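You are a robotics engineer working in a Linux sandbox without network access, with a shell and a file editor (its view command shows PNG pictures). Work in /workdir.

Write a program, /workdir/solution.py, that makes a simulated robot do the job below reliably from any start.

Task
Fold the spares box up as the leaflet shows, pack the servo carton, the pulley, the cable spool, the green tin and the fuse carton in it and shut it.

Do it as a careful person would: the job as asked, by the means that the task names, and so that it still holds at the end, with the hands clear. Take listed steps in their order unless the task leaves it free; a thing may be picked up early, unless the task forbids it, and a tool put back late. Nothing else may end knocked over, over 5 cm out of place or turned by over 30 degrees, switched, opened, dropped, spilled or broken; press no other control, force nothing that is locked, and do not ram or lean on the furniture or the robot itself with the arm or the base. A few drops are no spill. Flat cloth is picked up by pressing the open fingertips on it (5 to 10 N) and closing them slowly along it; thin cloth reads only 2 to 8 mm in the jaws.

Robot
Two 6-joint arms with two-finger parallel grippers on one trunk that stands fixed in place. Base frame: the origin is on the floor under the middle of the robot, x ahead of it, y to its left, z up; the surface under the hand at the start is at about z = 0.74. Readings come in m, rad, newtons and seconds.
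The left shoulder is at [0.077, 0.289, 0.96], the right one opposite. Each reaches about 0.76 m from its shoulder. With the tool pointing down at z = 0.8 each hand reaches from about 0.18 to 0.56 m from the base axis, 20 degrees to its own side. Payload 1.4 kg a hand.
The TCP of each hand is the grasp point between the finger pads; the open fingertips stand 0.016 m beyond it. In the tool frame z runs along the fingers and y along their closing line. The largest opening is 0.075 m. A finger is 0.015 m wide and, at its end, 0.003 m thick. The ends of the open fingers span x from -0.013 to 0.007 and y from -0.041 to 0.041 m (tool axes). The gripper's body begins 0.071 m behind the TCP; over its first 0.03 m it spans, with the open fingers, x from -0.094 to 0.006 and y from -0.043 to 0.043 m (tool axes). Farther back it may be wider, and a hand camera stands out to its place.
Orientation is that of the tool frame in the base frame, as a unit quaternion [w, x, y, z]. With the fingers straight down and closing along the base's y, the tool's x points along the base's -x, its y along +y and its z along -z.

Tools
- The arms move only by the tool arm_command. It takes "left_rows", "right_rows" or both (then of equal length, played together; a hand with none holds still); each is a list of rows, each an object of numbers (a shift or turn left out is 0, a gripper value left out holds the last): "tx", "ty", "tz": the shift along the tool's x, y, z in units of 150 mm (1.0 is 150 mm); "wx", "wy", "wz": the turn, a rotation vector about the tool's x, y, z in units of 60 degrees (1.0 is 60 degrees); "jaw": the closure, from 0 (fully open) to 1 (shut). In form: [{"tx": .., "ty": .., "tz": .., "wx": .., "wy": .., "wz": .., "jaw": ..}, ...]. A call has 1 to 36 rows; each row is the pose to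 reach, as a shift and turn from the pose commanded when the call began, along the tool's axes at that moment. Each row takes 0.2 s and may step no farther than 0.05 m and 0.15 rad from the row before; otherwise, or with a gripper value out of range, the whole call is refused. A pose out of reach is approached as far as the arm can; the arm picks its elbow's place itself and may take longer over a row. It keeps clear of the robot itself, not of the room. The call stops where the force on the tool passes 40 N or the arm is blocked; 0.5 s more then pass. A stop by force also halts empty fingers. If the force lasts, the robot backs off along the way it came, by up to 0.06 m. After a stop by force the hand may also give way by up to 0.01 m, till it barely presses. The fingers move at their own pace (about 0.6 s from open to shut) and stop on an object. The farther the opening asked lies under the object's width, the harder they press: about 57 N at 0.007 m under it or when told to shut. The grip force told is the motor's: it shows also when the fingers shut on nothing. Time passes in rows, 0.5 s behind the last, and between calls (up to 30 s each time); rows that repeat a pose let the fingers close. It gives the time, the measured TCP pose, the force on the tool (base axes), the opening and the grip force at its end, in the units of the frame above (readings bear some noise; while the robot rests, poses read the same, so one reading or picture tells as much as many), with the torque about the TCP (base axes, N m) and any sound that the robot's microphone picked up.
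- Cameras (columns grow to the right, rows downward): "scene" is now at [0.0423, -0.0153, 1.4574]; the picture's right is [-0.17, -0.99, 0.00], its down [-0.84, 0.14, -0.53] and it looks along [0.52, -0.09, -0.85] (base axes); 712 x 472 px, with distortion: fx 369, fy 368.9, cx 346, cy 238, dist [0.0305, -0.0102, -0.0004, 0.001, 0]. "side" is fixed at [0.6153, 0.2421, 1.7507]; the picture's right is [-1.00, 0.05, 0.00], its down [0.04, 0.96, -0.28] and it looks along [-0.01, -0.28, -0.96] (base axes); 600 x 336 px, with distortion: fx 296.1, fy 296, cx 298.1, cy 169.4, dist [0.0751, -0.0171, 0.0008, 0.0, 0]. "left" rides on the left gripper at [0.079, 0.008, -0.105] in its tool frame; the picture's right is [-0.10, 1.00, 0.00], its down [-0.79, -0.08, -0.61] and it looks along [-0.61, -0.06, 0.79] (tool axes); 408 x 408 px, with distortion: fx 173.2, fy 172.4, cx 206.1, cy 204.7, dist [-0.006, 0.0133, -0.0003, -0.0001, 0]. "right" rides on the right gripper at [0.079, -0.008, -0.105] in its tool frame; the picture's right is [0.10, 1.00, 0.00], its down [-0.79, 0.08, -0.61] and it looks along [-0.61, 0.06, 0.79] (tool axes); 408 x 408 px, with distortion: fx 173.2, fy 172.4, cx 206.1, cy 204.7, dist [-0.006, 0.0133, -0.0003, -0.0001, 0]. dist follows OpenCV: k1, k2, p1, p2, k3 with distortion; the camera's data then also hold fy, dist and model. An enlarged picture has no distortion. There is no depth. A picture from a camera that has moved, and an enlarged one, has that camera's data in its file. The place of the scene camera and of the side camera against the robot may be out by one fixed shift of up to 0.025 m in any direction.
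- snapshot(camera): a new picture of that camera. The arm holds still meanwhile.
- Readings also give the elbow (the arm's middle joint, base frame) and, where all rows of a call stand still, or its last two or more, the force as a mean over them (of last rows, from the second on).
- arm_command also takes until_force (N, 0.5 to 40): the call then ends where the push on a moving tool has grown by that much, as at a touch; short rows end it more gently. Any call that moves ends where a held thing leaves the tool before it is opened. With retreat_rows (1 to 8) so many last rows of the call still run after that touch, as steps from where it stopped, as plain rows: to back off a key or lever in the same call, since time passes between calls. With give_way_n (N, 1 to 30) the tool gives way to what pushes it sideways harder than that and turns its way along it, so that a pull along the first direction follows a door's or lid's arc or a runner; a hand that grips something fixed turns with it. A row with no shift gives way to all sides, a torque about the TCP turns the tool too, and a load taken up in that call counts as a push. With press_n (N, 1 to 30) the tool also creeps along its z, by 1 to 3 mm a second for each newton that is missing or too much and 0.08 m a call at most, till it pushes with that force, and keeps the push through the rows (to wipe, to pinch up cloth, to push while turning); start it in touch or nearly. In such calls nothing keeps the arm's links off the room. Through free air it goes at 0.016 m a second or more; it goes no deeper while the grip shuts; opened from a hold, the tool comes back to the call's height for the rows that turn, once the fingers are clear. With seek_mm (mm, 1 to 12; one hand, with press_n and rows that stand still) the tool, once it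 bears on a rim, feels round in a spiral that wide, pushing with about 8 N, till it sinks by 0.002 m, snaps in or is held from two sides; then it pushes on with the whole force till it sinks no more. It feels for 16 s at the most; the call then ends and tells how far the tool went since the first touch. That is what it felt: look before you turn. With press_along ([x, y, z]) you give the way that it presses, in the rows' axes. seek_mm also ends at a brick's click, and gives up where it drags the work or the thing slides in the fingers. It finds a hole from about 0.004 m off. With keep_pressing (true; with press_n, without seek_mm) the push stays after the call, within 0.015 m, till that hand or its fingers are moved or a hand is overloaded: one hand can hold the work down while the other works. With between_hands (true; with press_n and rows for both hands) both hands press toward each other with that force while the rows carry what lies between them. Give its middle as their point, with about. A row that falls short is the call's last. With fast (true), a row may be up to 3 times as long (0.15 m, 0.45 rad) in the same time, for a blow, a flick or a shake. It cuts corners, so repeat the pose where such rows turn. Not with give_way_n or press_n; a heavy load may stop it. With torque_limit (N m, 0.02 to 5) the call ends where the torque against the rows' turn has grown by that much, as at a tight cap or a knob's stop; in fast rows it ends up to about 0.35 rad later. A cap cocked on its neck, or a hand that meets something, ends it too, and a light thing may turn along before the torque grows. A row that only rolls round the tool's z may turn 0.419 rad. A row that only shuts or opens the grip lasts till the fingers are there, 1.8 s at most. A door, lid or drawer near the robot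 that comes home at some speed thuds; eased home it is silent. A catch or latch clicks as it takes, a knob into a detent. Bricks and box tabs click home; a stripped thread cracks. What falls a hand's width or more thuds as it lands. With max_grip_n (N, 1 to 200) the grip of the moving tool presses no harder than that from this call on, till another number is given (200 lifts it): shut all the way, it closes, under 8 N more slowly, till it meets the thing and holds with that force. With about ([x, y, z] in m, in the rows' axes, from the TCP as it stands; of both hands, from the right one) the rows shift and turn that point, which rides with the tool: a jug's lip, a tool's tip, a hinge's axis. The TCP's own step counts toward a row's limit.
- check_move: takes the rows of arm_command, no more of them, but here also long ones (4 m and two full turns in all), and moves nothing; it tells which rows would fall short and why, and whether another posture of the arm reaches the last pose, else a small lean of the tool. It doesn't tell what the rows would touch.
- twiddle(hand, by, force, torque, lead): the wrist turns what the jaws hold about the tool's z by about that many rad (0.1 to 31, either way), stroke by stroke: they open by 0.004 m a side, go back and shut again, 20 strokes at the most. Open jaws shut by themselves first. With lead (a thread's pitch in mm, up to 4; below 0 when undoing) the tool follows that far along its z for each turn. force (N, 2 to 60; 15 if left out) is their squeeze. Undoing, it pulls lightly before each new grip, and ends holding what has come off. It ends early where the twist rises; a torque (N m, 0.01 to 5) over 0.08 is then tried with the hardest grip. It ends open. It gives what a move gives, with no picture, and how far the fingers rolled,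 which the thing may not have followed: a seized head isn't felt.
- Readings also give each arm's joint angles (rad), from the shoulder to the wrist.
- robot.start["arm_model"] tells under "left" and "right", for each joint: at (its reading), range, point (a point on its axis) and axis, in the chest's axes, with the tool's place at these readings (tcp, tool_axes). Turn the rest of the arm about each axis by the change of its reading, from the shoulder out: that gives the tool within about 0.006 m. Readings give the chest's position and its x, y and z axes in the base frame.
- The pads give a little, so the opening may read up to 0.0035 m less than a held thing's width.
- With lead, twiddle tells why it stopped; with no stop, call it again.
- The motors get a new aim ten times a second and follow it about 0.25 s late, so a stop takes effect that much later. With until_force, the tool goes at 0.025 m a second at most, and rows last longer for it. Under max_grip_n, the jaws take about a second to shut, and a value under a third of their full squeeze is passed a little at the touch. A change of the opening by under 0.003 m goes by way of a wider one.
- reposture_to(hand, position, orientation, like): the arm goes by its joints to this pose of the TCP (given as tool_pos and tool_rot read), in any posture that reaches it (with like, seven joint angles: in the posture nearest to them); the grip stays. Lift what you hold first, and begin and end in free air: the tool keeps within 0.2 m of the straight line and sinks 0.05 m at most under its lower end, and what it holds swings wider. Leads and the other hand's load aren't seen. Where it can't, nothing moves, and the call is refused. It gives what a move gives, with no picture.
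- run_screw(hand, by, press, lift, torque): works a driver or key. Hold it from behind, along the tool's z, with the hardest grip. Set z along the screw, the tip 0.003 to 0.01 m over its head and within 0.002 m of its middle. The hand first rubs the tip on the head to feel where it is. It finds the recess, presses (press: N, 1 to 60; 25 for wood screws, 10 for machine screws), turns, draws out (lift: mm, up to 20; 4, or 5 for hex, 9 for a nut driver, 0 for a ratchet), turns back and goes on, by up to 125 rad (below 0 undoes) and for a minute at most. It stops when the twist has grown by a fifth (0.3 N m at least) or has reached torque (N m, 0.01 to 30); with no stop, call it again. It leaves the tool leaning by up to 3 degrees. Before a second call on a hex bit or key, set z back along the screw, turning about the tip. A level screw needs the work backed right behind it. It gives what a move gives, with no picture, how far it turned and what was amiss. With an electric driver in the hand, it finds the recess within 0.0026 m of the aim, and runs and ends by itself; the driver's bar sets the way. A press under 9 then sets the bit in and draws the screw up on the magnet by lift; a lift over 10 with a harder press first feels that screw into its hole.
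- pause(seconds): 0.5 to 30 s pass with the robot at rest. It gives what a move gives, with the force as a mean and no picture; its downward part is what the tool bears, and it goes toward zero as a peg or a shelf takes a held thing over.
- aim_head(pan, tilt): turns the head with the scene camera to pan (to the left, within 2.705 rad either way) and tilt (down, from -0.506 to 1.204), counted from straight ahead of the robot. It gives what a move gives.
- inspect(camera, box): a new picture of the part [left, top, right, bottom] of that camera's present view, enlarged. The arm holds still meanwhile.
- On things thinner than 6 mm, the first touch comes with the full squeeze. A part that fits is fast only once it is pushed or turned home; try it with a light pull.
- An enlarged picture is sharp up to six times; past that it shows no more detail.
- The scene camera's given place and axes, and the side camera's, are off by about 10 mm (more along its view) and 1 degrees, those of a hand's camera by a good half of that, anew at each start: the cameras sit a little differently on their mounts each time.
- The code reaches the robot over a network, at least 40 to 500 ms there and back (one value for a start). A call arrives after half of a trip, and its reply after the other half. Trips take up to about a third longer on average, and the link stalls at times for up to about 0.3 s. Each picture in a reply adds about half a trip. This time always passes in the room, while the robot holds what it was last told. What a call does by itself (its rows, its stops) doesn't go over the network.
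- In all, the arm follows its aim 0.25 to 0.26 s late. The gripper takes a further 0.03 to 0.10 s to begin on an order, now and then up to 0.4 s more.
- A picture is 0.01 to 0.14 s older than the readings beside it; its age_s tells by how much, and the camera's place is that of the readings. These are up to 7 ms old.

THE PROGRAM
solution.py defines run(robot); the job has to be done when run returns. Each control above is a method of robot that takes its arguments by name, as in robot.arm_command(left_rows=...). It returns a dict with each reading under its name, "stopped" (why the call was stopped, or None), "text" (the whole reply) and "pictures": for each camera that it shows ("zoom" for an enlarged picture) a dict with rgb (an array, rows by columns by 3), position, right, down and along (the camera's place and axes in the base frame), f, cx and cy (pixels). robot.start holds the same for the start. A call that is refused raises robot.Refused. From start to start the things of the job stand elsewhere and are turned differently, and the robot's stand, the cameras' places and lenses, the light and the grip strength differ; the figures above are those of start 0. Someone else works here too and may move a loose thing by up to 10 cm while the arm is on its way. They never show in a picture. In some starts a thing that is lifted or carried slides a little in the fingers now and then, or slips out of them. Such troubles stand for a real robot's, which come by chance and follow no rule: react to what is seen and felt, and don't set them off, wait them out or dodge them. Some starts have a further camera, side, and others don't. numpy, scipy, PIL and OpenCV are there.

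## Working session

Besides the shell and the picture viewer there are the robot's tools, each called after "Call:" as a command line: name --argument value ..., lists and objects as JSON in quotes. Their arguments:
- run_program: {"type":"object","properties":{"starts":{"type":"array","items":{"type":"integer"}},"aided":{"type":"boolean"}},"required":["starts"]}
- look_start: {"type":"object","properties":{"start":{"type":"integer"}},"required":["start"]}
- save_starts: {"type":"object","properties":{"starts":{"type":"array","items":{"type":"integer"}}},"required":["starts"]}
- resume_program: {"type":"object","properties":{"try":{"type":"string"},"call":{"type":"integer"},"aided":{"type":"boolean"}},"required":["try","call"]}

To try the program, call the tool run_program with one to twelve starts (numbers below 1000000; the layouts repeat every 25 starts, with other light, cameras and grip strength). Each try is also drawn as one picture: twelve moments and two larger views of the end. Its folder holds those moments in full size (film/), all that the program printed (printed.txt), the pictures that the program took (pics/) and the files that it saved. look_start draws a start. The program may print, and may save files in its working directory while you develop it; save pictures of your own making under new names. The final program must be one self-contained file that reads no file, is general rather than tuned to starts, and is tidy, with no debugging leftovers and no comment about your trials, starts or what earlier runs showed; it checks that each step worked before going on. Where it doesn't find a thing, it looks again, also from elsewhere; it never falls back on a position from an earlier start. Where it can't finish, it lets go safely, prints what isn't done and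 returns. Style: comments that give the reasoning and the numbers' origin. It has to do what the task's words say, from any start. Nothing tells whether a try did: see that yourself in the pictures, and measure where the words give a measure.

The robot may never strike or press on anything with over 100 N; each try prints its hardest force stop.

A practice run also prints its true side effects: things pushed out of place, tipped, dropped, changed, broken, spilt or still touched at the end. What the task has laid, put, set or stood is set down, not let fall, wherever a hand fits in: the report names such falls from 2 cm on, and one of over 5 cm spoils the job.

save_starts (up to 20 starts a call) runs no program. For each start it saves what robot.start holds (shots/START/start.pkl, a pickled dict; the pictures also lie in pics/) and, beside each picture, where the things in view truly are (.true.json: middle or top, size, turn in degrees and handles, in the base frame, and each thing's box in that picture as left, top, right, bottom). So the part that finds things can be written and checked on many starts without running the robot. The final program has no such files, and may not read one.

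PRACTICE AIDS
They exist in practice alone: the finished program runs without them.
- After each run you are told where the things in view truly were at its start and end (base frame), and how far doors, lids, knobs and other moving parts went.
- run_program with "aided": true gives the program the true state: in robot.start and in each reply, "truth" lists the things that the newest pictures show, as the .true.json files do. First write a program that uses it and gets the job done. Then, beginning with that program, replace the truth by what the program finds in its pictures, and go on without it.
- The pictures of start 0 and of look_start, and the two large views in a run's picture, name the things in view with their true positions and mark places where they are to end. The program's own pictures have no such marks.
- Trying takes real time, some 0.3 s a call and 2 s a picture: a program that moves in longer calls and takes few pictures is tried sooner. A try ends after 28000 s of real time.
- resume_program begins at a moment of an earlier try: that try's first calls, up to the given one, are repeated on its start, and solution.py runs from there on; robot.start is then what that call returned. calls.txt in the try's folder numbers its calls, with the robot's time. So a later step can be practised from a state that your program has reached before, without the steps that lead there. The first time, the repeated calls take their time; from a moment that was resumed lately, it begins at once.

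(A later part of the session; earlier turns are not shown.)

Call:
run_program --starts '[107,109,114,118,119,121,123,129,138,145]' --aided false

```text
start 107: the program ran to its end; ended at 2066 s after 808 calls; force stops 2, the hardest at 40 N; side effects: none; picture: runs/076_start107/film.png
truly, at the start (base frame, m): spares box middle [0.327, -0.118, 0.741], turned -152.0 degrees; servo carton middle [0.69, 0.172, 0.757], turned -39.0 degrees; spares box inside top [0.328, -0.119, 0.743], turned -152.0 degrees; pulley middle [0.764, 0.105, 0.756], turned -39.0 degrees; cable spool middle [0.625, 0.096, 0.756], turned -39.0 degrees; green tin middle [0.688, 0.012, 0.756], turned -39.0 degrees; fuse carton middle [0.574, 0.018, 0.755], turned -39.0 degrees; spares box inner wall middle [0.257, 0.015, 0.741], turned to -0.0 degrees (shut 90.0, open 0.0); spares box left front ear middle [0.398, 0.035, 0.741], turned to -0.0 degrees (shut 90.0, open 0.0); spares box wall top middle [0.269, -0.007, 0.741], turned to -0.0 degrees (shut 90.0, open 0.0); spares box back wall middle [0.374, -0.206, 0.741], turned to -0.0 degrees (shut 90.0, open 0.0); spares box front wall middle [0.281, -0.03, 0.741], turned to -0.0 degrees (shut 90.0, open 0.0); spares box right side middle [0.209, -0.18, 0.741], turned to 0.0 degrees (shut 90.0, open 0.0); spares box right back ear middle [0.255, -0.268, 0.741], turned to 0.0 degrees (shut 90.0, open 0.0); spares box right front ear middle [0.161, -0.09, 0.741], turned to -0.0 degrees (shut 90.0, open 0.0); spares box left side middle [0.446, -0.055, 0.741], turned to 0.0 degrees (shut 90.0, open 0.0)
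truly, at the end (base frame, m): spares box middle [0.36, -0.161, 0.741], turned -177.0 degrees; servo carton middle [0.325, -0.196, 0.756], turned -178.0 degrees; spares box inside top [0.36, -0.162, 0.743], turned -177.0 degrees; pulley middle [0.401, -0.193, 0.755], turned -90.0 degrees; cable spool middle [0.292, -0.139, 0.755], turned 61.0 degrees; green tin middle [0.363, -0.133, 0.755], turned -110.0 degrees; fuse carton middle [0.422, -0.129, 0.754], turned 93.0 degrees; yellow duster middle [0.111, -0.607, 0.756]; wash dish middle [0.114, -0.608, 0.753], turned -135.0 degrees; spares box right back ear middle [0.278, -0.238, 0.764], turned to 89.4 degrees (shut 90.0, open 0.0); spares box back wall middle [0.364, -0.238, 0.764], turned to 87.4 degrees (shut 90.0, open 0.0); spares box right lid wing middle [0.255, -0.171, 0.766], turned to 94.6 degrees (shut 90.0, open 0.0); red cloth middle [0.271, -0.765, 0.754]; spares box right side middle [0.249, -0.166, 0.764], turned to 89.8 degrees (shut 90.0, open 0.0); wash dish middle [0.271, -0.765, 0.753], turned -135.0 degrees; spares box lid middle [0.361, -0.168, 0.783], turned to 95.1 degrees (shut 90.0, open 0.0)
truly, parts that move: spares box inner wall turns from 90 (shut) to 0 (open) degrees: -0 at the start, -1.1 to 109.2 on the way, 89 at the end; spares box left front ear turns from 90 (shut) to 0 (open) degrees: -0 at the start, -5.7 to 141.4 on the way, 89.6 at the end; spares box wall top turns from 90 (shut) to 0 (open) degrees: -0 at the start, -0 to 97.9 on the way, 90.1 at the end; spares box back wall turns from 90 (shut) to 0 (open) degrees: -0 at the start, -0.2 to 90.6 on the way, 87.4 at the end; spares box front wall turns from 90 (shut) to 0 (open) degrees: -0 at the start, -0.1 to 93.3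 on the way, 89.3 at the end; spares box right side turns from 90 (shut) to 0 (open) degrees: 0 at the start, -0.2 to 133.7 on the way, 89.8 at the end; spares box right back ear turns from 90 (shut) to 0 (open) degrees: 0 at the start, -0.1 to 161.2 on the way, 89.4 at the end; spares box right front ear turns from 90 (shut) to 0 (open) degrees: -0 at the start, -0.1 to 138.5 on the way, 89.6 at the end
Trying again, since the left side would not fold.
Trying again, since the right side would not fold.
Trying again, since no hand can get at the lid.
The box is folded, packed and shut.

start 109: the program ran to its end; ended at 1623 s after 592 calls; force stops 0; side effects: none; picture: runs/076_start109/film.png
truly, at the start (base frame, m): spares box middle [0.461, -0.186, 0.741], turned -117.0 degrees; servo carton middle [0.34, 0.212, 0.757], turned 73.0 degrees; spares box inside top [0.462, -0.187, 0.743], turned -117.0 degrees; pulley middle [0.374, 0.306, 0.756], turned 73.0 degrees; cable spool middle [0.434, 0.181, 0.756], turned 73.0 degrees; green tin middle [0.489, 0.27, 0.756], turned 73.0 degrees; fuse carton middle [0.526, 0.162, 0.755], turned 73.0 degrees; spares box inner wall middle [0.326, -0.119, 0.741], turned to 0.0 degrees (shut 90.0, open 0.0); spares box wall top middle [0.349, -0.13, 0.741], turned to -0.0 degrees (shut 90.0, open 0.0); spares box front wall middle [0.372, -0.142, 0.741], turned to -0.0 degrees (shut 90.0, open 0.0); spares box left front ear middle [0.429, -0.021, 0.741], turned to -0.0 degrees (shut 90.0, open 0.0); spares box right front ear middle [0.31, -0.26, 0.741], turned to -0.0 degrees (shut 90.0, open 0.0); spares box left side middle [0.521, -0.066, 0.741], turned to 0.0 degrees (shut 90.0, open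 0.0); spares box right side middle [0.4, -0.306, 0.741], turned to 0.0 degrees (shut 90.0, open 0.0); spares tray middle [0.445, 0.23, 0.746], turned 73.0 degrees; spares box back wall middle [0.549, -0.23, 0.741], turned to -0.0 degrees (shut 90.0, open 0.0)
truly, at the end (base frame, m): spares box middle [0.404, -0.032, 0.741], turned 158.0 degrees; servo carton middle [0.356, -0.05, 0.756], turned -21.0 degrees; spares box inside top [0.403, -0.034, 0.743], turned 158.0 degrees; pulley middle [0.428, -0.075, 0.755], turned -98.0 degrees; cable spool middle [0.357, 0.019, 0.755], turned 108.0 degrees; green tin middle [0.419, -0.005, 0.755], turned 7.0 degrees; fuse carton middle [0.472, -0.032, 0.754], turned -158.0 degrees; spares tray middle [0.446, 0.229, 0.746], turned 72.0 degrees; spares box right front ear middle [0.354, 0.067, 0.764], turned to 89.6 degrees (shut 90.0, open 0.0); spares box right side middle [0.3, 0.009, 0.764], turned to 89.7 degrees (shut 90.0, open 0.0); spares box right lid wing middle [0.304, 0.002, 0.766], turned to 94.7 degrees (shut 90.0, open 0.0); spares box wall top middle [0.431, 0.036, 0.786], turned to 91.0 degrees (shut 90.0, open 0.0); spares box front wall middle [0.432, 0.039, 0.764], turned to 89.4 degrees (shut 90.0, open 0.0); spares box inner wall middle [0.429, 0.032, 0.764], turned to 88.1 degrees (shut 90.0, open 0.0); spares box lid flap middle [0.428, 0.028, 0.762], turned to 84.4 degrees (shut 90.0, open 0.0); spares box lid middle [0.401, -0.039, 0.783], turned to 95.2 degrees (shut 90.0, open 0.0)
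truly, parts that move: spares box inner wall turns from 90 (shut) to 0 (open) degrees: 0 at the start, -1 to 109.9 on the way, 88.1 at the end; spares box wall top turns from 90 (shut) to 0 (open) degrees: -0 at the start, -0 to 97.3 on the way, 91 at the end; spares box front wall turns from 90 (shut) to 0 (open) degrees: -0 at the start, -0.2 to 94.7 on the way, 89.4 at the end; spares box left front ear turns from 90 (shut) to 0 (open) degrees: -0 at the start, -3.3 to 143.4 on the way, 89.6 at the end; spares box right front ear turns from 90 (shut) to 0 (open) degrees: -0 at the start, -3.7 to 139.7 on the way, 89.6 at the end; spares box left side turns from 90 (shut) to 0 (open) degrees: 0 at the start, 0 to 136 on the way, 89.3 at the end; spares box right side turns from 90 (shut) to 0 (open) degrees: 0 at the start, 0 to 136.2 on the way, 89.7 at the end; spares box back wall turns from 90 (shut) to 0 (open) degrees: -0 at the start, -0.2 to 90.6 on the way, 87.4 at the end
The box is folded, packed and shut.

start 114: the program ran to its end; ended at 1734 s after 588 calls; force stops 1, the hardest at 40 N; side effects: none; picture: runs/076_start114/film.png
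truly, at the start (base frame, m): spares box middle [0.351, -0.124, 0.741], turned -125.0 degrees; servo carton middle [0.573, 0.195, 0.757], turned -137.0 degrees; spares box inside top [0.352, -0.125, 0.743], turned -125.0 degrees; pulley middle [0.495, 0.132, 0.756], turned -138.0 degrees; cable spool middle [0.506, 0.27, 0.756], turned -137.0 degrees; green tin middle [0.414, 0.22, 0.756], turned -137.0 degrees; fuse carton middle [0.436, 0.332, 0.755], turned -137.0 degrees; spares box front wall middle [0.27, -0.067, 0.741], turned to -0.0 degrees (shut 90.0, open 0.0); spares box wall top middle [0.249, -0.052, 0.741], turned to -0.0 degrees (shut 90.0, open 0.0); spares box inner wall middle [0.228, -0.037, 0.741], turned to 0.0 degrees (shut 90.0, open 0.0); spares tray middle [0.473, 0.233, 0.746], turned -137.0 degrees; spares box left front ear middle [0.345, 0.044, 0.741], turned to -0.0 degrees (shut 90.0, open 0.0); spares box right front ear middle [0.19, -0.175, 0.741], turned to -0.0 degrees (shut 90.0, open 0.0); spares box left side middle [0.428, -0.015, 0.741], turned to 0.0 degrees (shut 90.0, open 0.0); spares box right side middle [0.273, -0.234, 0.741], turned to 0.0 degrees (shut 90.0, open 0.0); spares box back wall middle [0.432, -0.182, 0.741], turned to -0.0 degrees (shut 90.0, open 0.0)
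truly, at the end (base frame, m): spares box middle [0.409, -0.218, 0.741], turned 19.0 degrees; servo carton middle [0.432, -0.174, 0.756], turned 34.0 degrees; spares box inside top [0.408, -0.217, 0.743], turned 19.0 degrees; pulley middle [0.36, -0.199, 0.755], turned 153.0 degrees; cable spool middle [0.479, -0.225, 0.755], turned 137.0 degrees; green tin middle [0.416, -0.243, 0.755], turned -138.0 degrees; fuse carton middle [0.357, -0.265, 0.754], turned -26.0 degrees; spares box left front ear middle [0.353, -0.314, 0.764], turned to 89.6 degrees (shut 90.0, open 0.0); spares tray middle [0.473, 0.233, 0.746], turned -137.0 degrees; spares box left side middle [0.303, -0.254, 0.764], turned to 89.6 degrees (shut 90.0, open 0.0); spares box left lid wing middle [0.307, -0.247, 0.767], turned to 94.3 degrees (shut 90.0, open 0.0); spares box wall top middle [0.432, -0.288, 0.787], turned to 89.7 degrees (shut 90.0, open 0.0); spares box front wall middle [0.433, -0.291, 0.764], turned to 89.3 degrees (shut 90.0, open 0.0); spares box inner wall middle [0.431, -0.284, 0.765], turned to 89.4 degrees (shut 90.0, open 0.0); spares box lid flap middle [0.43, -0.28, 0.763], turned to 84.9 degrees (shut 90.0, open 0.0); spares box lid middle [0.406, -0.211, 0.784], turned to 94.8 degrees (shut 90.0, open 0.0)
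truly, parts that move: spares box front wall turns from 90 (shut) to 0 (open) degrees: -0 at the start, -0.2 to 93 on the way, 89.3 at the end; spares box wall top turns from 90 (shut) to 0 (open) degrees: -0 at the start, -0 to 98.4 on the way, 89.7 at the end; spares box inner wall turns from 90 (shut) to 0 (open) degrees: 0 at the start, -1 to 109.8 on the way, 89.4 at the end; spares box left front ear turns from 90 (shut) to 0 (open) degrees: -0 at the start, -6.1 to 144.1 on the way, 89.6 at the end; spares box right front ear turns from 90 (shut) to 0 (open) degrees: -0 at the start, -6.1 to 137.3 on the way, 89.6 at the end; spares box left side turns from 90 (shut) to 0 (open) degrees: 0 at the start, 0 to 137.4 on the way, 89.6 at the end; spares box right side turns from 90 (shut) to 0 (open) degrees: 0 at the start, 0 to 137.4 on the way, 89.7 at the end; spares box back wall turns from 90 (shut) to 0 (open) degrees: -0 at the start, -0.3 to 90.7 on the way, 87.4 at the end
The box is folded, packed and shut.

start 118: the program ran to its end; ended at 1697 s after 639 calls; force stops 2, the hardest at 40 N; side effects: none; picture: runs/076_start118/film.png
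truly, at the start (base frame, m): spares box middle [0.395, -0.195, 0.741], turned -89.0 degrees; servo carton middle [0.52, 0.086, 0.757], turned 168.0 degrees; spares box inside top [0.397, -0.195, 0.743], turned -89.0 degrees; pulley middle [0.423, 0.112, 0.756], turned 168.0 degrees; cable spool middle [0.543, 0.183, 0.756], turned 168.0 degrees; green tin middle [0.448, 0.229, 0.756], turned 168.0 degrees; fuse carton middle [0.552, 0.276, 0.755], turned 168.0 degrees; spares tray middle [0.493, 0.189, 0.746], turned 168.0 degrees; spares box left front ear middle [0.292, -0.063, 0.741], turned to -0.0 degrees (shut 90.0, open 0.0); spares box wall top middle [0.27, -0.197, 0.741], turned to -0.0 degrees (shut 90.0, open 0.0); spares box inner wall middle [0.245, -0.197, 0.741], turned to 0.0 degrees (shut 90.0, open 0.0); spares box front wall middle [0.296, -0.197, 0.741], turned to -0.0 degrees (shut 90.0, open 0.0); spares box left side middle [0.394, -0.061, 0.741], turned to 0.0 degrees (shut 90.0, open 0.0); spares box left back ear middle [0.492, -0.06, 0.741], turned to 0.0 degrees (shut 90.0, open 0.0); spares box right front ear middle [0.295, -0.331, 0.741], turned to -0.0 degrees (shut 90.0, open 0.0); spares box back wall middle [0.495, -0.194, 0.741], turned to -0.0 degrees (shut 90.0, open 0.0)
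truly, at the end (base frame, m): spares box middle [0.328, -0.048, 0.741], turned -177.0 degrees; servo carton middle [0.292, -0.083, 0.756], turned 34.0 degrees; spares box inside top [0.329, -0.05, 0.743], turned -177.0 degrees; pulley middle [0.367, -0.079, 0.755], turned -161.0 degrees; cable spool middle [0.263, -0.025, 0.755], turned -115.0 degrees; green tin middle [0.327, -0.018, 0.755], turned 179.0 degrees; fuse carton middle [0.392, -0.018, 0.754], turned 138.0 degrees; spares box wall top middle [0.324, 0.025, 0.787], turned to 88.0 degrees (shut 90.0, open 0.0); spares box right front ear middle [0.241, 0.02, 0.764], turned to 89.6 degrees (shut 90.0, open 0.0); spares box front wall middle [0.324, 0.028, 0.764], turned to 89.3 degrees (shut 90.0, open 0.0); spares box inner wall middle [0.324, 0.021, 0.765], turned to 91.1 degrees (shut 90.0, open 0.0); spares tray middle [0.493, 0.189, 0.746], turned 168.0 degrees; spares box lid flap middle [0.324, 0.017, 0.762], turned to 84.4 degrees (shut 90.0, open 0.0); spares box left front ear middle [0.407, 0.03, 0.764], turned to 89.6 degrees (shut 90.0, open 0.0); yellow duster middle [0.508, -0.65, 0.756]; wash dish middle [0.511, -0.649, 0.753], turned -90.0 degrees
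truly, parts that move: spares box left front ear turns from 90 (shut) to 0 (open) degrees: -0 at the start, -1.5 to 141.2 on the way, 89.6 at the end; spares box wall top turns from 90 (shut) to 0 (open) degrees: -0 at the start, -0 to 98 on the way, 88 at the end; spares box inner wall turns from 90 (shut) to 0 (open) degrees: 0 at the start, -0.7 to 108.5 on the way, 91.1 at the end; spares box front wall turns from 90 (shut) to 0 (open) degrees: -0 at the start, -0.2 to 93.2 on the way, 89.3 at the end; spares box left side turns from 90 (shut) to 0 (open) degrees: 0 at the start, 0 to 135 on the way, 89.8 at the end; spares box left back ear turns from 90 (shut) to 0 (open) degrees: 0 at the start, -1.5 to 154.3 on the way, 89.4 at the end; spares box right front ear turns from 90 (shut) to 0 (open) degrees: -0 at the start, -0.7 to 138.1 on the way, 89.6 at the end; spares box back wall turns from 90 (shut) to 0 (open) degrees: -0 at the start, -0.7 to 90.6 on the way, 87.4 at the end
Trying again, since the tray has fallen back.
Trying again, since the tray has fallen back.
The box is folded, packed and shut.

start 119: the program ran to its end; ended at 2200 s after 783 calls; force stops 1, the hardest at 40 N; side effects: none; picture: runs/076_start119/film.png
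truly, at the start (base frame, m): spares box middle [0.32, -0.228, 0.741], turned -123.0 degrees; servo carton middle [0.458, -0.008, 0.757], turned 67.0 degrees; spares box inside top [0.322, -0.229, 0.743], turned -123.0 degrees; pulley middle [0.501, 0.082, 0.756], turned 67.0 degrees; cable spool middle [0.549, -0.049, 0.756], turned 67.0 degrees; green tin middle [0.612, 0.035, 0.756], turned 67.0 degrees; fuse carton middle [0.638, -0.076, 0.755], turned 67.0 degrees; spares box left side middle [0.394, -0.116, 0.741], turned to 0.0 degrees (shut 90.0, open 0.0); spares box front wall middle [0.237, -0.174, 0.741], turned to -0.0 degrees (shut 90.0, open 0.0); spares box back wall middle [0.404, -0.282, 0.741], turned to -0.0 degrees (shut 90.0, open 0.0); spares box left back ear middle [0.476, -0.17, 0.741], turned to 0.0 degrees (shut 90.0, open 0.0); spares box left front ear middle [0.308, -0.06, 0.741], turned to -0.0 degrees (shut 90.0, open 0.0); spares box wall top middle [0.216, -0.159, 0.741], turned to -0.0 degrees (shut 90.0, open 0.0); spares box inner wall middle [0.194, -0.146, 0.741], turned to 0.0 degrees (shut 90.0, open 0.0); spares box right side middle [0.247, -0.34, 0.741], turned to 0.0 degrees (shut 90.0, open 0.0); spares box lid middle [0.482, -0.334, 0.741], turned to 0.0 degrees (shut 90.0, open 0.0)
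truly, at the end (base frame, m): spares box middle [0.357, -0.233, 0.741], turned -175.0 degrees; servo carton middle [0.323, -0.272, 0.756], turned 5.0 degrees; spares box inside top [0.357, -0.234, 0.743], turned -175.0 degrees; pulley middle [0.395, -0.266, 0.755], turned 71.0 degrees; cable spool middle [0.292, -0.209, 0.755], turned 86.0 degrees; green tin middle [0.356, -0.199, 0.755], turned 121.0 degrees; fuse carton middle [0.419, -0.199, 0.754], turned 50.0 degrees; spares box right back ear middle [0.278, -0.314, 0.764], turned to 89.4 degrees (shut 90.0, open 0.0); spares box back wall middle [0.364, -0.31, 0.764], turned to 87.4 degrees (shut 90.0, open 0.0); spares box right lid wing middle [0.253, -0.247, 0.766], turned to 95.4 degrees (shut 90.0, open 0.0); spares box right side middle [0.246, -0.243, 0.764], turned to 89.7 degrees (shut 90.0, open 0.0); spares box lid middle [0.358, -0.24, 0.783], turned to 95.2 degrees (shut 90.0, open 0.0); yellow duster middle [0.04, -0.677, 0.756]; wash dish middle [0.044, -0.679, 0.753], turned -135.0 degrees; spares box left back ear middle [0.449, -0.298, 0.764], turned to 89.4 degrees (shut 90.0, open 0.0); spares box right front ear middle [0.268, -0.167, 0.764], turned to 89.6 degrees (shut 90.0, open 0.0)
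truly, parts that move: spares box left side turns from 90 (shut) to 0 (open) degrees: 0 at the start, 0 to 136.4 on the way, 89.5 at the end; spares box front wall turns from 90 (shut) to 0 (open) degrees: -0 at the start, -0.2 to 90.8 on the way, 89.4 at the end; spares box back wall turns from 90 (shut) to 0 (open) degrees: -0 at the start, -1.4 to 90.6 on the way, 87.4 at the end; spares box left back ear turns from 90 (shut) to 0 (open) degrees: 0 at the start, -4 to 153.2 on the way, 89.4 at the end; spares box left front ear turns from 90 (shut) to 0 (open) degrees: -0 at the start, -4.1 to 141.8 on the way, 89.6 at the end; spares box wall top turns from 90 (shut) to 0 (open) degrees: -0 at the start, -0 to 94 on the way, 83.8 at the end; spares box inner wall turns from 90 (shut) to 0 (open) degrees: 0 at the start, -0.8 to 112 on the way, 95.3 at the end; spares box right side turns from 90 (shut) to 0 (open) degrees: 0 at the start, 0 to 138.8 on the way, 89.7 at the end
Trying again, since the tabs did not click home.
Trying again, since the lid does not stay shut.
The box is folded, packed and shut.

start 121: the program ran to its end; ended at 1768 s after 674 calls; force stops 3, the hardest at 40 N; side effects: none; picture: runs/076_start121/film.png
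truly, at the start (base frame, m): spares box middle [0.27, -0.206, 0.741], turned -168.0 degrees; servo carton middle [0.623, 0.125, 0.757], turned -41.0 degrees; spares box inside top [0.271, -0.208, 0.743], turned -168.0 degrees; pulley middle [0.695, 0.056, 0.756], turned -41.0 degrees; cable spool middle [0.555, 0.051, 0.756], turned -41.0 degrees; green tin middle [0.616, -0.035, 0.756], turned -41.0 degrees; fuse carton middle [0.502, -0.026, 0.755], turned -41.0 degrees; spares box left side middle [0.401, -0.177, 0.741], turned to 0.0 degrees (shut 90.0, open 0.0); spares box left front ear middle [0.379, -0.078, 0.741], turned to -0.0 degrees (shut 90.0, open 0.0); spares box front wall middle [0.249, -0.109, 0.741], turned to -0.0 degrees (shut 90.0, open 0.0); spares box left back ear middle [0.422, -0.274, 0.741], turned to 0.0 degrees (shut 90.0, open 0.0); spares box back wall middle [0.292, -0.303, 0.741], turned to -0.0 degrees (shut 90.0, open 0.0); spares box wall top middle [0.243, -0.084, 0.741], turned to -0.0 degrees (shut 90.0, open 0.0); spares box inner wall middle [0.238, -0.059, 0.741], turned to 0.0 degrees (shut 90.0, open 0.0); spares box left lid wing middle [0.434, -0.371, 0.741], turned to 0.0 degrees (shut 90.0, open 0.0); spares box lid middle [0.312, -0.395, 0.741], turned to 0.0 degrees (shut 90.0, open 0.0)
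truly, at the end (base frame, m): spares box middle [0.311, -0.194, 0.741], turned -180.0 degrees; servo carton middle [0.272, -0.224, 0.756], turned 164.0 degrees; spares box inside top [0.311, -0.196, 0.743], turned -180.0 degrees; pulley middle [0.348, -0.222, 0.755], turned -93.0 degrees; cable spool middle [0.248, -0.169, 0.755], turned 58.0 degrees; green tin middle [0.311, -0.164, 0.755], turned 57.0 degrees; fuse carton middle [0.373, -0.167, 0.754], turned -121.0 degrees; spares box right back ear middle [0.225, -0.268, 0.764], turned to 89.4 degrees (shut 90.0, open 0.0); spares box back wall middle [0.311, -0.272, 0.764], turned to 87.4 degrees (shut 90.0, open 0.0); yellow duster middle [0.04, -0.677, 0.756]; wash dish middle [0.044, -0.679, 0.753], turned -135.0 degrees; spares box left back ear middle [0.397, -0.267, 0.764], turned to 89.4 degrees (shut 90.0, open 0.0); spares box right lid wing middle [0.205, -0.199, 0.766], turned to 93.1 degrees (shut 90.0, open 0.0); spares box lid middle [0.311, -0.201, 0.783], turned to 95.2 degrees (shut 90.0, open 0.0); spares box right side middle [0.199, -0.195, 0.764], turned to 90.4 degrees (shut 90.0, open 0.0); spares box left lid wing middle [0.417, -0.199, 0.766], turned to 92.9 degrees (shut 90.0, open 0.0)
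truly, parts that move: spares box left side turns from 90 (shut) to 0 (open) degrees: 0 at the start, 0 to 134.6 on the way, 90.6 at the end; spares box left front ear turns from 90 (shut) to 0 (open) degrees: -0 at the start, -0.8 to 134.2 on the way, 89.6 at the end; spares box front wall turns from 90 (shut) to 0 (open) degrees: -0 at the start, -7.6 to 92.6 on the way, 89.3 at the end; spares box left back ear turns from 90 (shut) to 0 (open) degrees: 0 at the start, -0.8 to 155.8 on the way, 89.4 at the end; spares box back wall turns from 90 (shut) to 0 (open) degrees: -0 at the start, -0.3 to 90.6 on the way, 87.4 at the end; spares box wall top turns from 90 (shut) to 0 (open) degrees: -0 at the start, -0 to 97.6 on the way, 89 at the end; spares box inner wall turns from 90 (shut) to 0 (open) degrees: 0 at the start, -1 to 103.8 on the way, 90.1 at the end; spares box left lid wing turns from 90 (shut) to 0 (open) degrees: 0 at the start, 0 to 157 on the way, 92.9 at the end
Trying again, since the box would not slide.
Trying again, since the left front ear jammed.
The box is folded, packed and shut.

start 123: the program ran to its end; ended at 2743 s after 903 calls; force stops 2, the hardest at 40 N; side effects: none; picture: runs/076_start123/film.png
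truly, at the start (base frame, m): spares box middle [0.245, -0.237, 0.741], turned -137.0 degrees; servo carton middle [0.552, -0.017, 0.757], turned 151.0 degrees; spares box inside top [0.246, -0.239, 0.743], turned -137.0 degrees; pulley middle [0.467, 0.036, 0.756], turned 151.0 degrees; cable spool middle [0.602, 0.069, 0.756], turned 151.0 degrees; green tin middle [0.526, 0.141, 0.756], turned 151.0 degrees; fuse carton middle [0.639, 0.155, 0.755], turned 151.0 degrees; spares box left side middle [0.343, -0.146, 0.741], turned to 0.0 degrees (shut 90.0, open 0.0); spares box left front ear middle [0.274, -0.072, 0.741], turned to -0.0 degrees (shut 90.0, open 0.0); spares box front wall middle [0.177, -0.164, 0.741], turned to -0.0 degrees (shut 90.0, open 0.0); spares box left back ear middle [0.41, -0.219, 0.741], turned to 0.0 degrees (shut 90.0, open 0.0); spares box wall top middle [0.16, -0.145, 0.741], turned to -0.0 degrees (shut 90.0, open 0.0); spares box back wall middle [0.312, -0.31, 0.741], turned to -0.0 degrees (shut 90.0, open 0.0); spares box inner wall middle [0.142, -0.127, 0.741], turned to 0.0 degrees (shut 90.0, open 0.0); spares box right side middle [0.146, -0.328, 0.741], turned to 0.0 degrees (shut 90.0, open 0.0); spares box left lid wing middle [0.469, -0.297, 0.741], turned to 0.0 degrees (shut 90.0, open 0.0)
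truly, at the end (base frame, m): spares box middle [0.413, -0.131, 0.741], turned 159.0 degrees; servo carton middle [0.552, -0.017, 0.757], turned 151.0 degrees; spares box inside top [0.413, -0.132, 0.743], turned 159.0 degrees; pulley middle [0.467, 0.036, 0.756], turned 151.0 degrees; cable spool middle [0.602, 0.069, 0.756], turned 151.0 degrees; green tin middle [0.526, 0.141, 0.756], turned 151.0 degrees; fuse carton middle [0.639, 0.155, 0.755], turned 151.0 degrees; spares box lid flap middle [0.332, -0.34, 0.88], turned to 35.3 degrees (shut 90.0, open 0.0); spares box lid middle [0.353, -0.286, 0.815], turned to 7.7 degrees (shut 90.0, open 0.0); spares box right lid wing middle [0.258, -0.24, 0.829], turned to 95.8 degrees (shut 90.0, open 0.0); spares box left lid wing middle [0.454, -0.316, 0.829], turned to 97.7 degrees (shut 90.0, open 0.0); box leaflet middle [0.562, -0.551, 0.873], turned -135.0 degrees; yellow duster middle [0.04, -0.677, 0.756]; spares box back wall middle [0.379, -0.219, 0.754], turned to 34.1 degrees (shut 90.0, open 0.0); wash dish middle [0.044, -0.679, 0.753], turned -135.0 degrees; spares box right back ear middle [0.306, -0.169, 0.764], turned to 86.9 degrees (shut 90.0, open 0.0)
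truly, parts that move: spares box left side turns from 90 (shut) to 0 (open) degrees: 0 at the start, 0 to 138.6 on the way, 90.1 at the end; spares box left front ear turns from 90 (shut) to 0 (open) degrees: -0 at the start, -8.7 to 151.2 on the way, 89.6 at the end; spares box front wall turns from 90 (shut) to 0 (open) degrees: -0 at the start, -0.2 to 93.1 on the way, 89.4 at the end; spares box left back ear turns from 90 (shut) to 0 (open) degrees: 0 at the start, -8.7 to 158 on the way, 88.5 at the end; spares box wall top turns from 90 (shut) to 0 (open) degrees: -0 at the start, -0.1 to 98.2 on the way, 85.7 at the end; spares box back wall turns from 90 (shut) to 0 (open) degrees: -0 at the start, -0.4 to 82.6 on the way, 34.1 at the end; spares box inner wall turns from 90 (shut) to 0 (open) degrees: 0 at the start, -0.8 to 109.8 on the way, 93.4 at the end; spares box right side turns from 90 (shut) to 0 (open) degrees: 0 at the start, 0 to 137.4 on the way, 89.9 at the end
Trying again, since the back wall would not stay bent.
Trying again, since the tray has fallen back.
Trying again, since the box does not look as it should.
Trying again, since the box does not look as it should.
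Trying again, since the box does not look as it should.
Trying again, since the box does not look as it should.
Trying again, since the box does not look as it should.
Trying again, since the box does not look as it should.
Trying again, since the box does not look as it should.
Trying again, since the box does not look as it should.
Trying again, since the box does not look as it should.
Trying again, since the box does not look as it should.
Trying again, since the box does not look as it should.
Giving up: Failed('the box does not look as it should'). Not done: left wing, standing the box level, finding the things, servo carton, pulley, cable spool, green tin, fuse carton, counting the things, putting the tray back, lid

start 129: the program ran to its end; ended at 1669 s after 608 calls; force stops 2, the hardest at 40 N; side effects: none; picture: runs/076_start129/film.png
truly, at the start (base frame, m): spares box middle [0.392, -0.246, 0.741], turned -158.0 degrees; servo carton middle [0.558, 0.085, 0.757], turned 26.0 degrees; spares box inside top [0.392, -0.248, 0.743], turned -158.0 degrees; pulley middle [0.65, 0.125, 0.756], turned 26.0 degrees; cable spool middle [0.601, -0.005, 0.756], turned 26.0 degrees; green tin middle [0.703, 0.017, 0.756], turned 26.0 degrees; fuse carton middle [0.651, -0.084, 0.755], turned 26.0 degrees; spares box front wall middle [0.354, -0.154, 0.741], turned to -0.0 degrees (shut 90.0, open 0.0); spares box wall top middle [0.344, -0.13, 0.741], turned to -0.0 degrees (shut 90.0, open 0.0); spares box inner wall middle [0.334, -0.107, 0.741], turned to 0.0 degrees (shut 90.0, open 0.0); spares box right front ear middle [0.229, -0.203, 0.741], turned to -0.0 degrees (shut 90.0, open 0.0); spares box right side middle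 [0.268, -0.297, 0.741], turned to 0.0 degrees (shut 90.0, open 0.0); spares box left front ear middle [0.477, -0.101, 0.741], turned to -0.0 degrees (shut 90.0, open 0.0); spares box left side middle [0.516, -0.195, 0.741], turned to 0.0 degrees (shut 90.0, open 0.0); spares box back wall middle [0.43, -0.338, 0.741], turned to -0.0 degrees (shut 90.0, open 0.0); spares box right back ear middle [0.306, -0.388, 0.741], turned to 0.0 degrees (shut 90.0, open 0.0)
truly, at the end (base frame, m): spares box middle [0.355, -0.225, 0.741], turned -159.0 degrees; servo carton middle [0.333, -0.268, 0.756], turned 21.0 degrees; spares box inside top [0.356, -0.226, 0.743], turned -159.0 degrees; pulley middle [0.403, -0.244, 0.755], turned -98.0 degrees; cable spool middle [0.283, -0.219, 0.755], turned 80.0 degrees; green tin middle [0.346, -0.198, 0.755], turned 147.0 degrees; fuse carton middle [0.407, -0.175, 0.754], turned 66.0 degrees; spares box right back ear middle [0.301, -0.324, 0.764], turned to 89.4 degrees (shut 90.0, open 0.0); yellow duster middle [0.132, -0.654, 0.756]; spares box right lid wing middle [0.259, -0.267, 0.766], turned to 97.2 degrees (shut 90.0, open 0.0); spares box right side middle [0.251, -0.265, 0.764], turned to 90.1 degrees (shut 90.0, open 0.0); wash dish middle [0.134, -0.656, 0.753], turned -129.0 degrees; spares box back wall middle [0.383, -0.297, 0.764], turned to 87.4 degrees (shut 90.0, open 0.0); spares box lid middle [0.357, -0.231, 0.783], turned to 95.2 degrees (shut 90.0, open 0.0); spares box right front ear middle [0.251, -0.186, 0.764], turned to 89.6 degrees (shut 90.0, open 0.0); spares box left back ear middle [0.462, -0.262, 0.764], turned to 89.4 degrees (shut 90.0, open 0.0)
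truly, parts that move: spares box front wall turns from 90 (shut) to 0 (open) degrees: -0 at the start, -0.2 to 93 on the way, 89.4 at the end; spares box wall top turns from 90 (shut) to 0 (open) degrees: -0 at the start, -0 to 97.4 on the way, 84.7 at the end; spares box inner wall turns from 90 (shut) to 0 (open) degrees: 0 at the start, -0.7 to 109.5 on the way, 94.3 at the end; spares box right front ear turns from 90 (shut) to 0 (open) degrees: -0 at the start, -8.5 to 136.4 on the way, 89.6 at the end; spares box right side turns from 90 (shut) to 0 (open) degrees: 0 at the start, 0 to 138.5 on the way, 90.1 at the end; spares box left front ear turns from 90 (shut) to 0 (open) degrees: -0 at the start, -1.1 to 144.3 on the way, 89.6 at the end; spares box left side turns from 90 (shut) to 0 (open) degrees: 0 at the start, 0 to 134.8 on the way, 89.7 at the end; spares box back wall turns from 90 (shut) to 0 (open) degrees: -0 at the start, -1.2 to 90.7 on the way, 87.4 at the end
The box is folded, packed and shut.

start 138: the program ran to its end; ended at 1630 s after 586 calls; force stops 1, the hardest at 40 N; side effects: none; picture: runs/076_start138/film.png
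truly, at the start (base frame, m): spares box middle [0.272, -0.216, 0.741], turned -134.0 degrees; servo carton middle [0.666, 0.081, 0.757], turned -114.0 degrees; spares box inside top [0.273, -0.217, 0.743], turned -134.0 degrees; pulley middle [0.62, -0.009, 0.756], turned -114.0 degrees; cable spool middle [0.575, 0.123, 0.756], turned -114.0 degrees; green tin middle [0.511, 0.04, 0.756], turned -114.0 degrees; fuse carton middle [0.486, 0.152, 0.755], turned -114.0 degrees; spares box left side middle [0.365, -0.119, 0.741], turned to 0.0 degrees (shut 90.0, open 0.0); spares box front wall middle [0.201, -0.147, 0.741], turned to -0.0 degrees (shut 90.0, open 0.0); spares box left front ear middle [0.292, -0.049, 0.741], turned to -0.0 degrees (shut 90.0, open 0.0); spares box wall top middle [0.182, -0.129, 0.741], turned to -0.0 degrees (shut 90.0, open 0.0); spares box inner wall middle [0.164, -0.112, 0.741], turned to 0.0 degrees (shut 90.0, open 0.0); spares box back wall middle [0.344, -0.285, 0.741], turned to -0.0 degrees (shut 90.0, open 0.0); spares box left back ear middle [0.436, -0.188, 0.741], turned to 0.0 degrees (shut 90.0, open 0.0); spares box right side middle [0.179, -0.313, 0.741], turned to 0.0 degrees (shut 90.0, open 0.0); spares box lid middle [0.411, -0.35, 0.741], turned to 0.0 degrees (shut 90.0, open 0.0)
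truly, at the end (base frame, m): spares box middle [0.311, -0.136, 0.741], turned -178.0 degrees; servo carton middle [0.275, -0.171, 0.756], turned 152.0 degrees; spares box inside top [0.311, -0.138, 0.743], turned -178.0 degrees; pulley middle [0.349, -0.169, 0.755], turned -134.0 degrees; cable spool middle [0.244, -0.107, 0.755], turned -53.0 degrees; green tin middle [0.312, -0.109, 0.755], turned -129.0 degrees; fuse carton middle [0.374, -0.105, 0.754], turned -73.0 degrees; spares box right back ear middle [0.228, -0.212, 0.764], turned to 89.4 degrees (shut 90.0, open 0.0); spares box back wall middle [0.314, -0.213, 0.764], turned to 87.4 degrees (shut 90.0, open 0.0); yellow duster middle [0.04, -0.677, 0.756]; wash dish middle [0.044, -0.679, 0.753], turned -135.0 degrees; spares box left back ear middle [0.4, -0.206, 0.764], turned to 89.4 degrees (shut 90.0, open 0.0); spares box wall top middle [0.308, -0.062, 0.787], turned to 86.3 degrees (shut 90.0, open 0.0); spares box lid middle [0.311, -0.143, 0.784], turned to 94.9 degrees (shut 90.0, open 0.0); spares box right lid wing middle [0.206, -0.144, 0.767], turned to 96.7 degrees (shut 90.0, open 0.0); spares box right side middle [0.2, -0.14, 0.764], turned to 89.9 degrees (shut 90.0, open 0.0)
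truly, parts that move: spares box left side turns from 90 (shut) to 0 (open) degrees: 0 at the start, 0 to 138 on the way, 89.6 at the end; spares box front wall turns from 90 (shut) to 0 (open) degrees: -0 at the start, -0.1 to 91.9 on the way, 89.4 at the end; spares box left front ear turns from 90 (shut) to 0 (open) degrees: -0 at the start, -7.4 to 142.7 on the way, 89.6 at the end; spares box wall top turns from 90 (shut) to 0 (open) degrees: -0 at the start, -0.1 to 97.8 on the way, 86.3 at the end; spares box inner wall turns from 90 (shut) to 0 (open) degrees: 0 at the start, -0.7 to 109.3 on the way, 92.8 at the end; spares box back wall turns from 90 (shut) to 0 (open) degrees: -0 at the start, -0.7 to 90.6 on the way, 87.4 at the end; spares box left back ear turns from 90 (shut) to 0 (open) degrees: 0 at the start, -7.4 to 156.2 on the way, 89.4 at the end; spares box right side turns from 90 (shut) to 0 (open) degrees: 0 at the start, 0 to 135.4 on the way, 89.9 at the end
The box is folded, packed and shut.

start 145: the program ran to its end; ended at 1780 s after 611 calls; force stops 1, the hardest at 40 N; side effects: none; picture: runs/076_start145/film.png
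truly, at the start (base frame, m): spares box middle [0.328, -0.139, 0.741], turned -125.0 degrees; servo carton middle [0.602, -0.025, 0.757], turned 127.0 degrees; spares box inside top [0.329, -0.14, 0.743], turned -125.0 degrees; pulley middle [0.546, 0.058, 0.756], turned 127.0 degrees; cable spool middle [0.683, 0.033, 0.756], turned 127.0 degrees; green tin middle [0.643, 0.13, 0.756], turned 127.0 degrees; fuse carton middle [0.752, 0.096, 0.755], turned 127.0 degrees; spares box front wall middle [0.247, -0.081, 0.741], turned to -0.0 degrees (shut 90.0, open 0.0); spares box wall top middle [0.226, -0.066, 0.741], turned to -0.0 degrees (shut 90.0, open 0.0); spares box inner wall middle [0.205, -0.051, 0.741], turned to 0.0 degrees (shut 90.0, open 0.0); spares box back wall middle [0.408, -0.196, 0.741], turned to -0.0 degrees (shut 90.0, open 0.0); spares box left side middle [0.406, -0.03, 0.741], turned to 0.0 degrees (shut 90.0, open 0.0); spares box left front ear middle [0.323, 0.029, 0.741], turned to -0.0 degrees (shut 90.0, open 0.0); spares box right side middle [0.25, -0.248, 0.741], turned to 0.0 degrees (shut 90.0, open 0.0); spares box right front ear middle [0.167, -0.189, 0.741], turned to -0.0 degrees (shut 90.0, open 0.0); spares box left back ear middle [0.486, -0.087, 0.741], turned to 0.0 degrees (shut 90.0, open 0.0)
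truly, at the end (base frame, m): spares box middle [0.307, -0.194, 0.741], turned 179.0 degrees; servo carton middle [0.267, -0.228, 0.756], turned 179.0 degrees; spares box inside top [0.307, -0.196, 0.743], turned 179.0 degrees; pulley middle [0.342, -0.23, 0.755], turned -48.0 degrees; cable spool middle [0.238, -0.165, 0.755], turned -132.0 degrees; green tin middle [0.309, -0.167, 0.755], turned 63.0 degrees; fuse carton middle [0.371, -0.169, 0.754], turned 104.0 degrees; yellow duster middle [0.111, -0.607, 0.756]; wash dish middle [0.114, -0.608, 0.753], turned -135.0 degrees; spares box right back ear middle [0.219, -0.266, 0.764], turned to 89.4 degrees (shut 90.0, open 0.0); spares box back wall middle [0.305, -0.272, 0.764], turned to 87.4 degrees (shut 90.0, open 0.0); spares box left back ear middle [0.392, -0.269, 0.764], turned to 89.4 degrees (shut 90.0, open 0.0); spares box right lid wing middle [0.201, -0.198, 0.766], turned to 96.1 degrees (shut 90.0, open 0.0); spares box lid middle [0.306, -0.201, 0.783], turned to 95.2 degrees (shut 90.0, open 0.0); spares box right side middle [0.195, -0.192, 0.764], turned to 89.7 degrees (shut 90.0, open 0.0); red cloth middle [0.271, -0.765, 0.754]
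truly, parts that move: spares box front wall turns from 90 (shut) to 0 (open) degrees: -0 at the start, -0.2 to 93.3 on the way, 89.3 at the end; spares box wall top turns from 90 (shut) to 0 (open) degrees: -0 at the start, -0 to 97.8 on the way, 90.4 at the end; spares box inner wall turns from 90 (shut) to 0 (open) degrees: 0 at the start, -0.6 to 109.7 on the way, 88.7 at the end; spares box back wall turns from 90 (shut) to 0 (open) degrees: -0 at the start, -0.3 to 90.6 on the way, 87.4 at the end; spares box left side turns from 90 (shut) to 0 (open) degrees: 0 at the start, 0 to 134.1 on the way, 90 at the end; spares box left front ear turns from 90 (shut) to 0 (open) degrees: -0 at the start, -0.2 to 139.8 on the way, 89.6 at the end; spares box right side turns from 90 (shut) to 0 (open) degrees: 0 at the start, 0 to 141.6 on the way, 89.7 at the end; spares box right front ear turns from 90 (shut) to 0 (open) degrees: -0 at the start, -15 to 137.7 on the way, 89.6 at the end
The box is folded, packed and shut.
```

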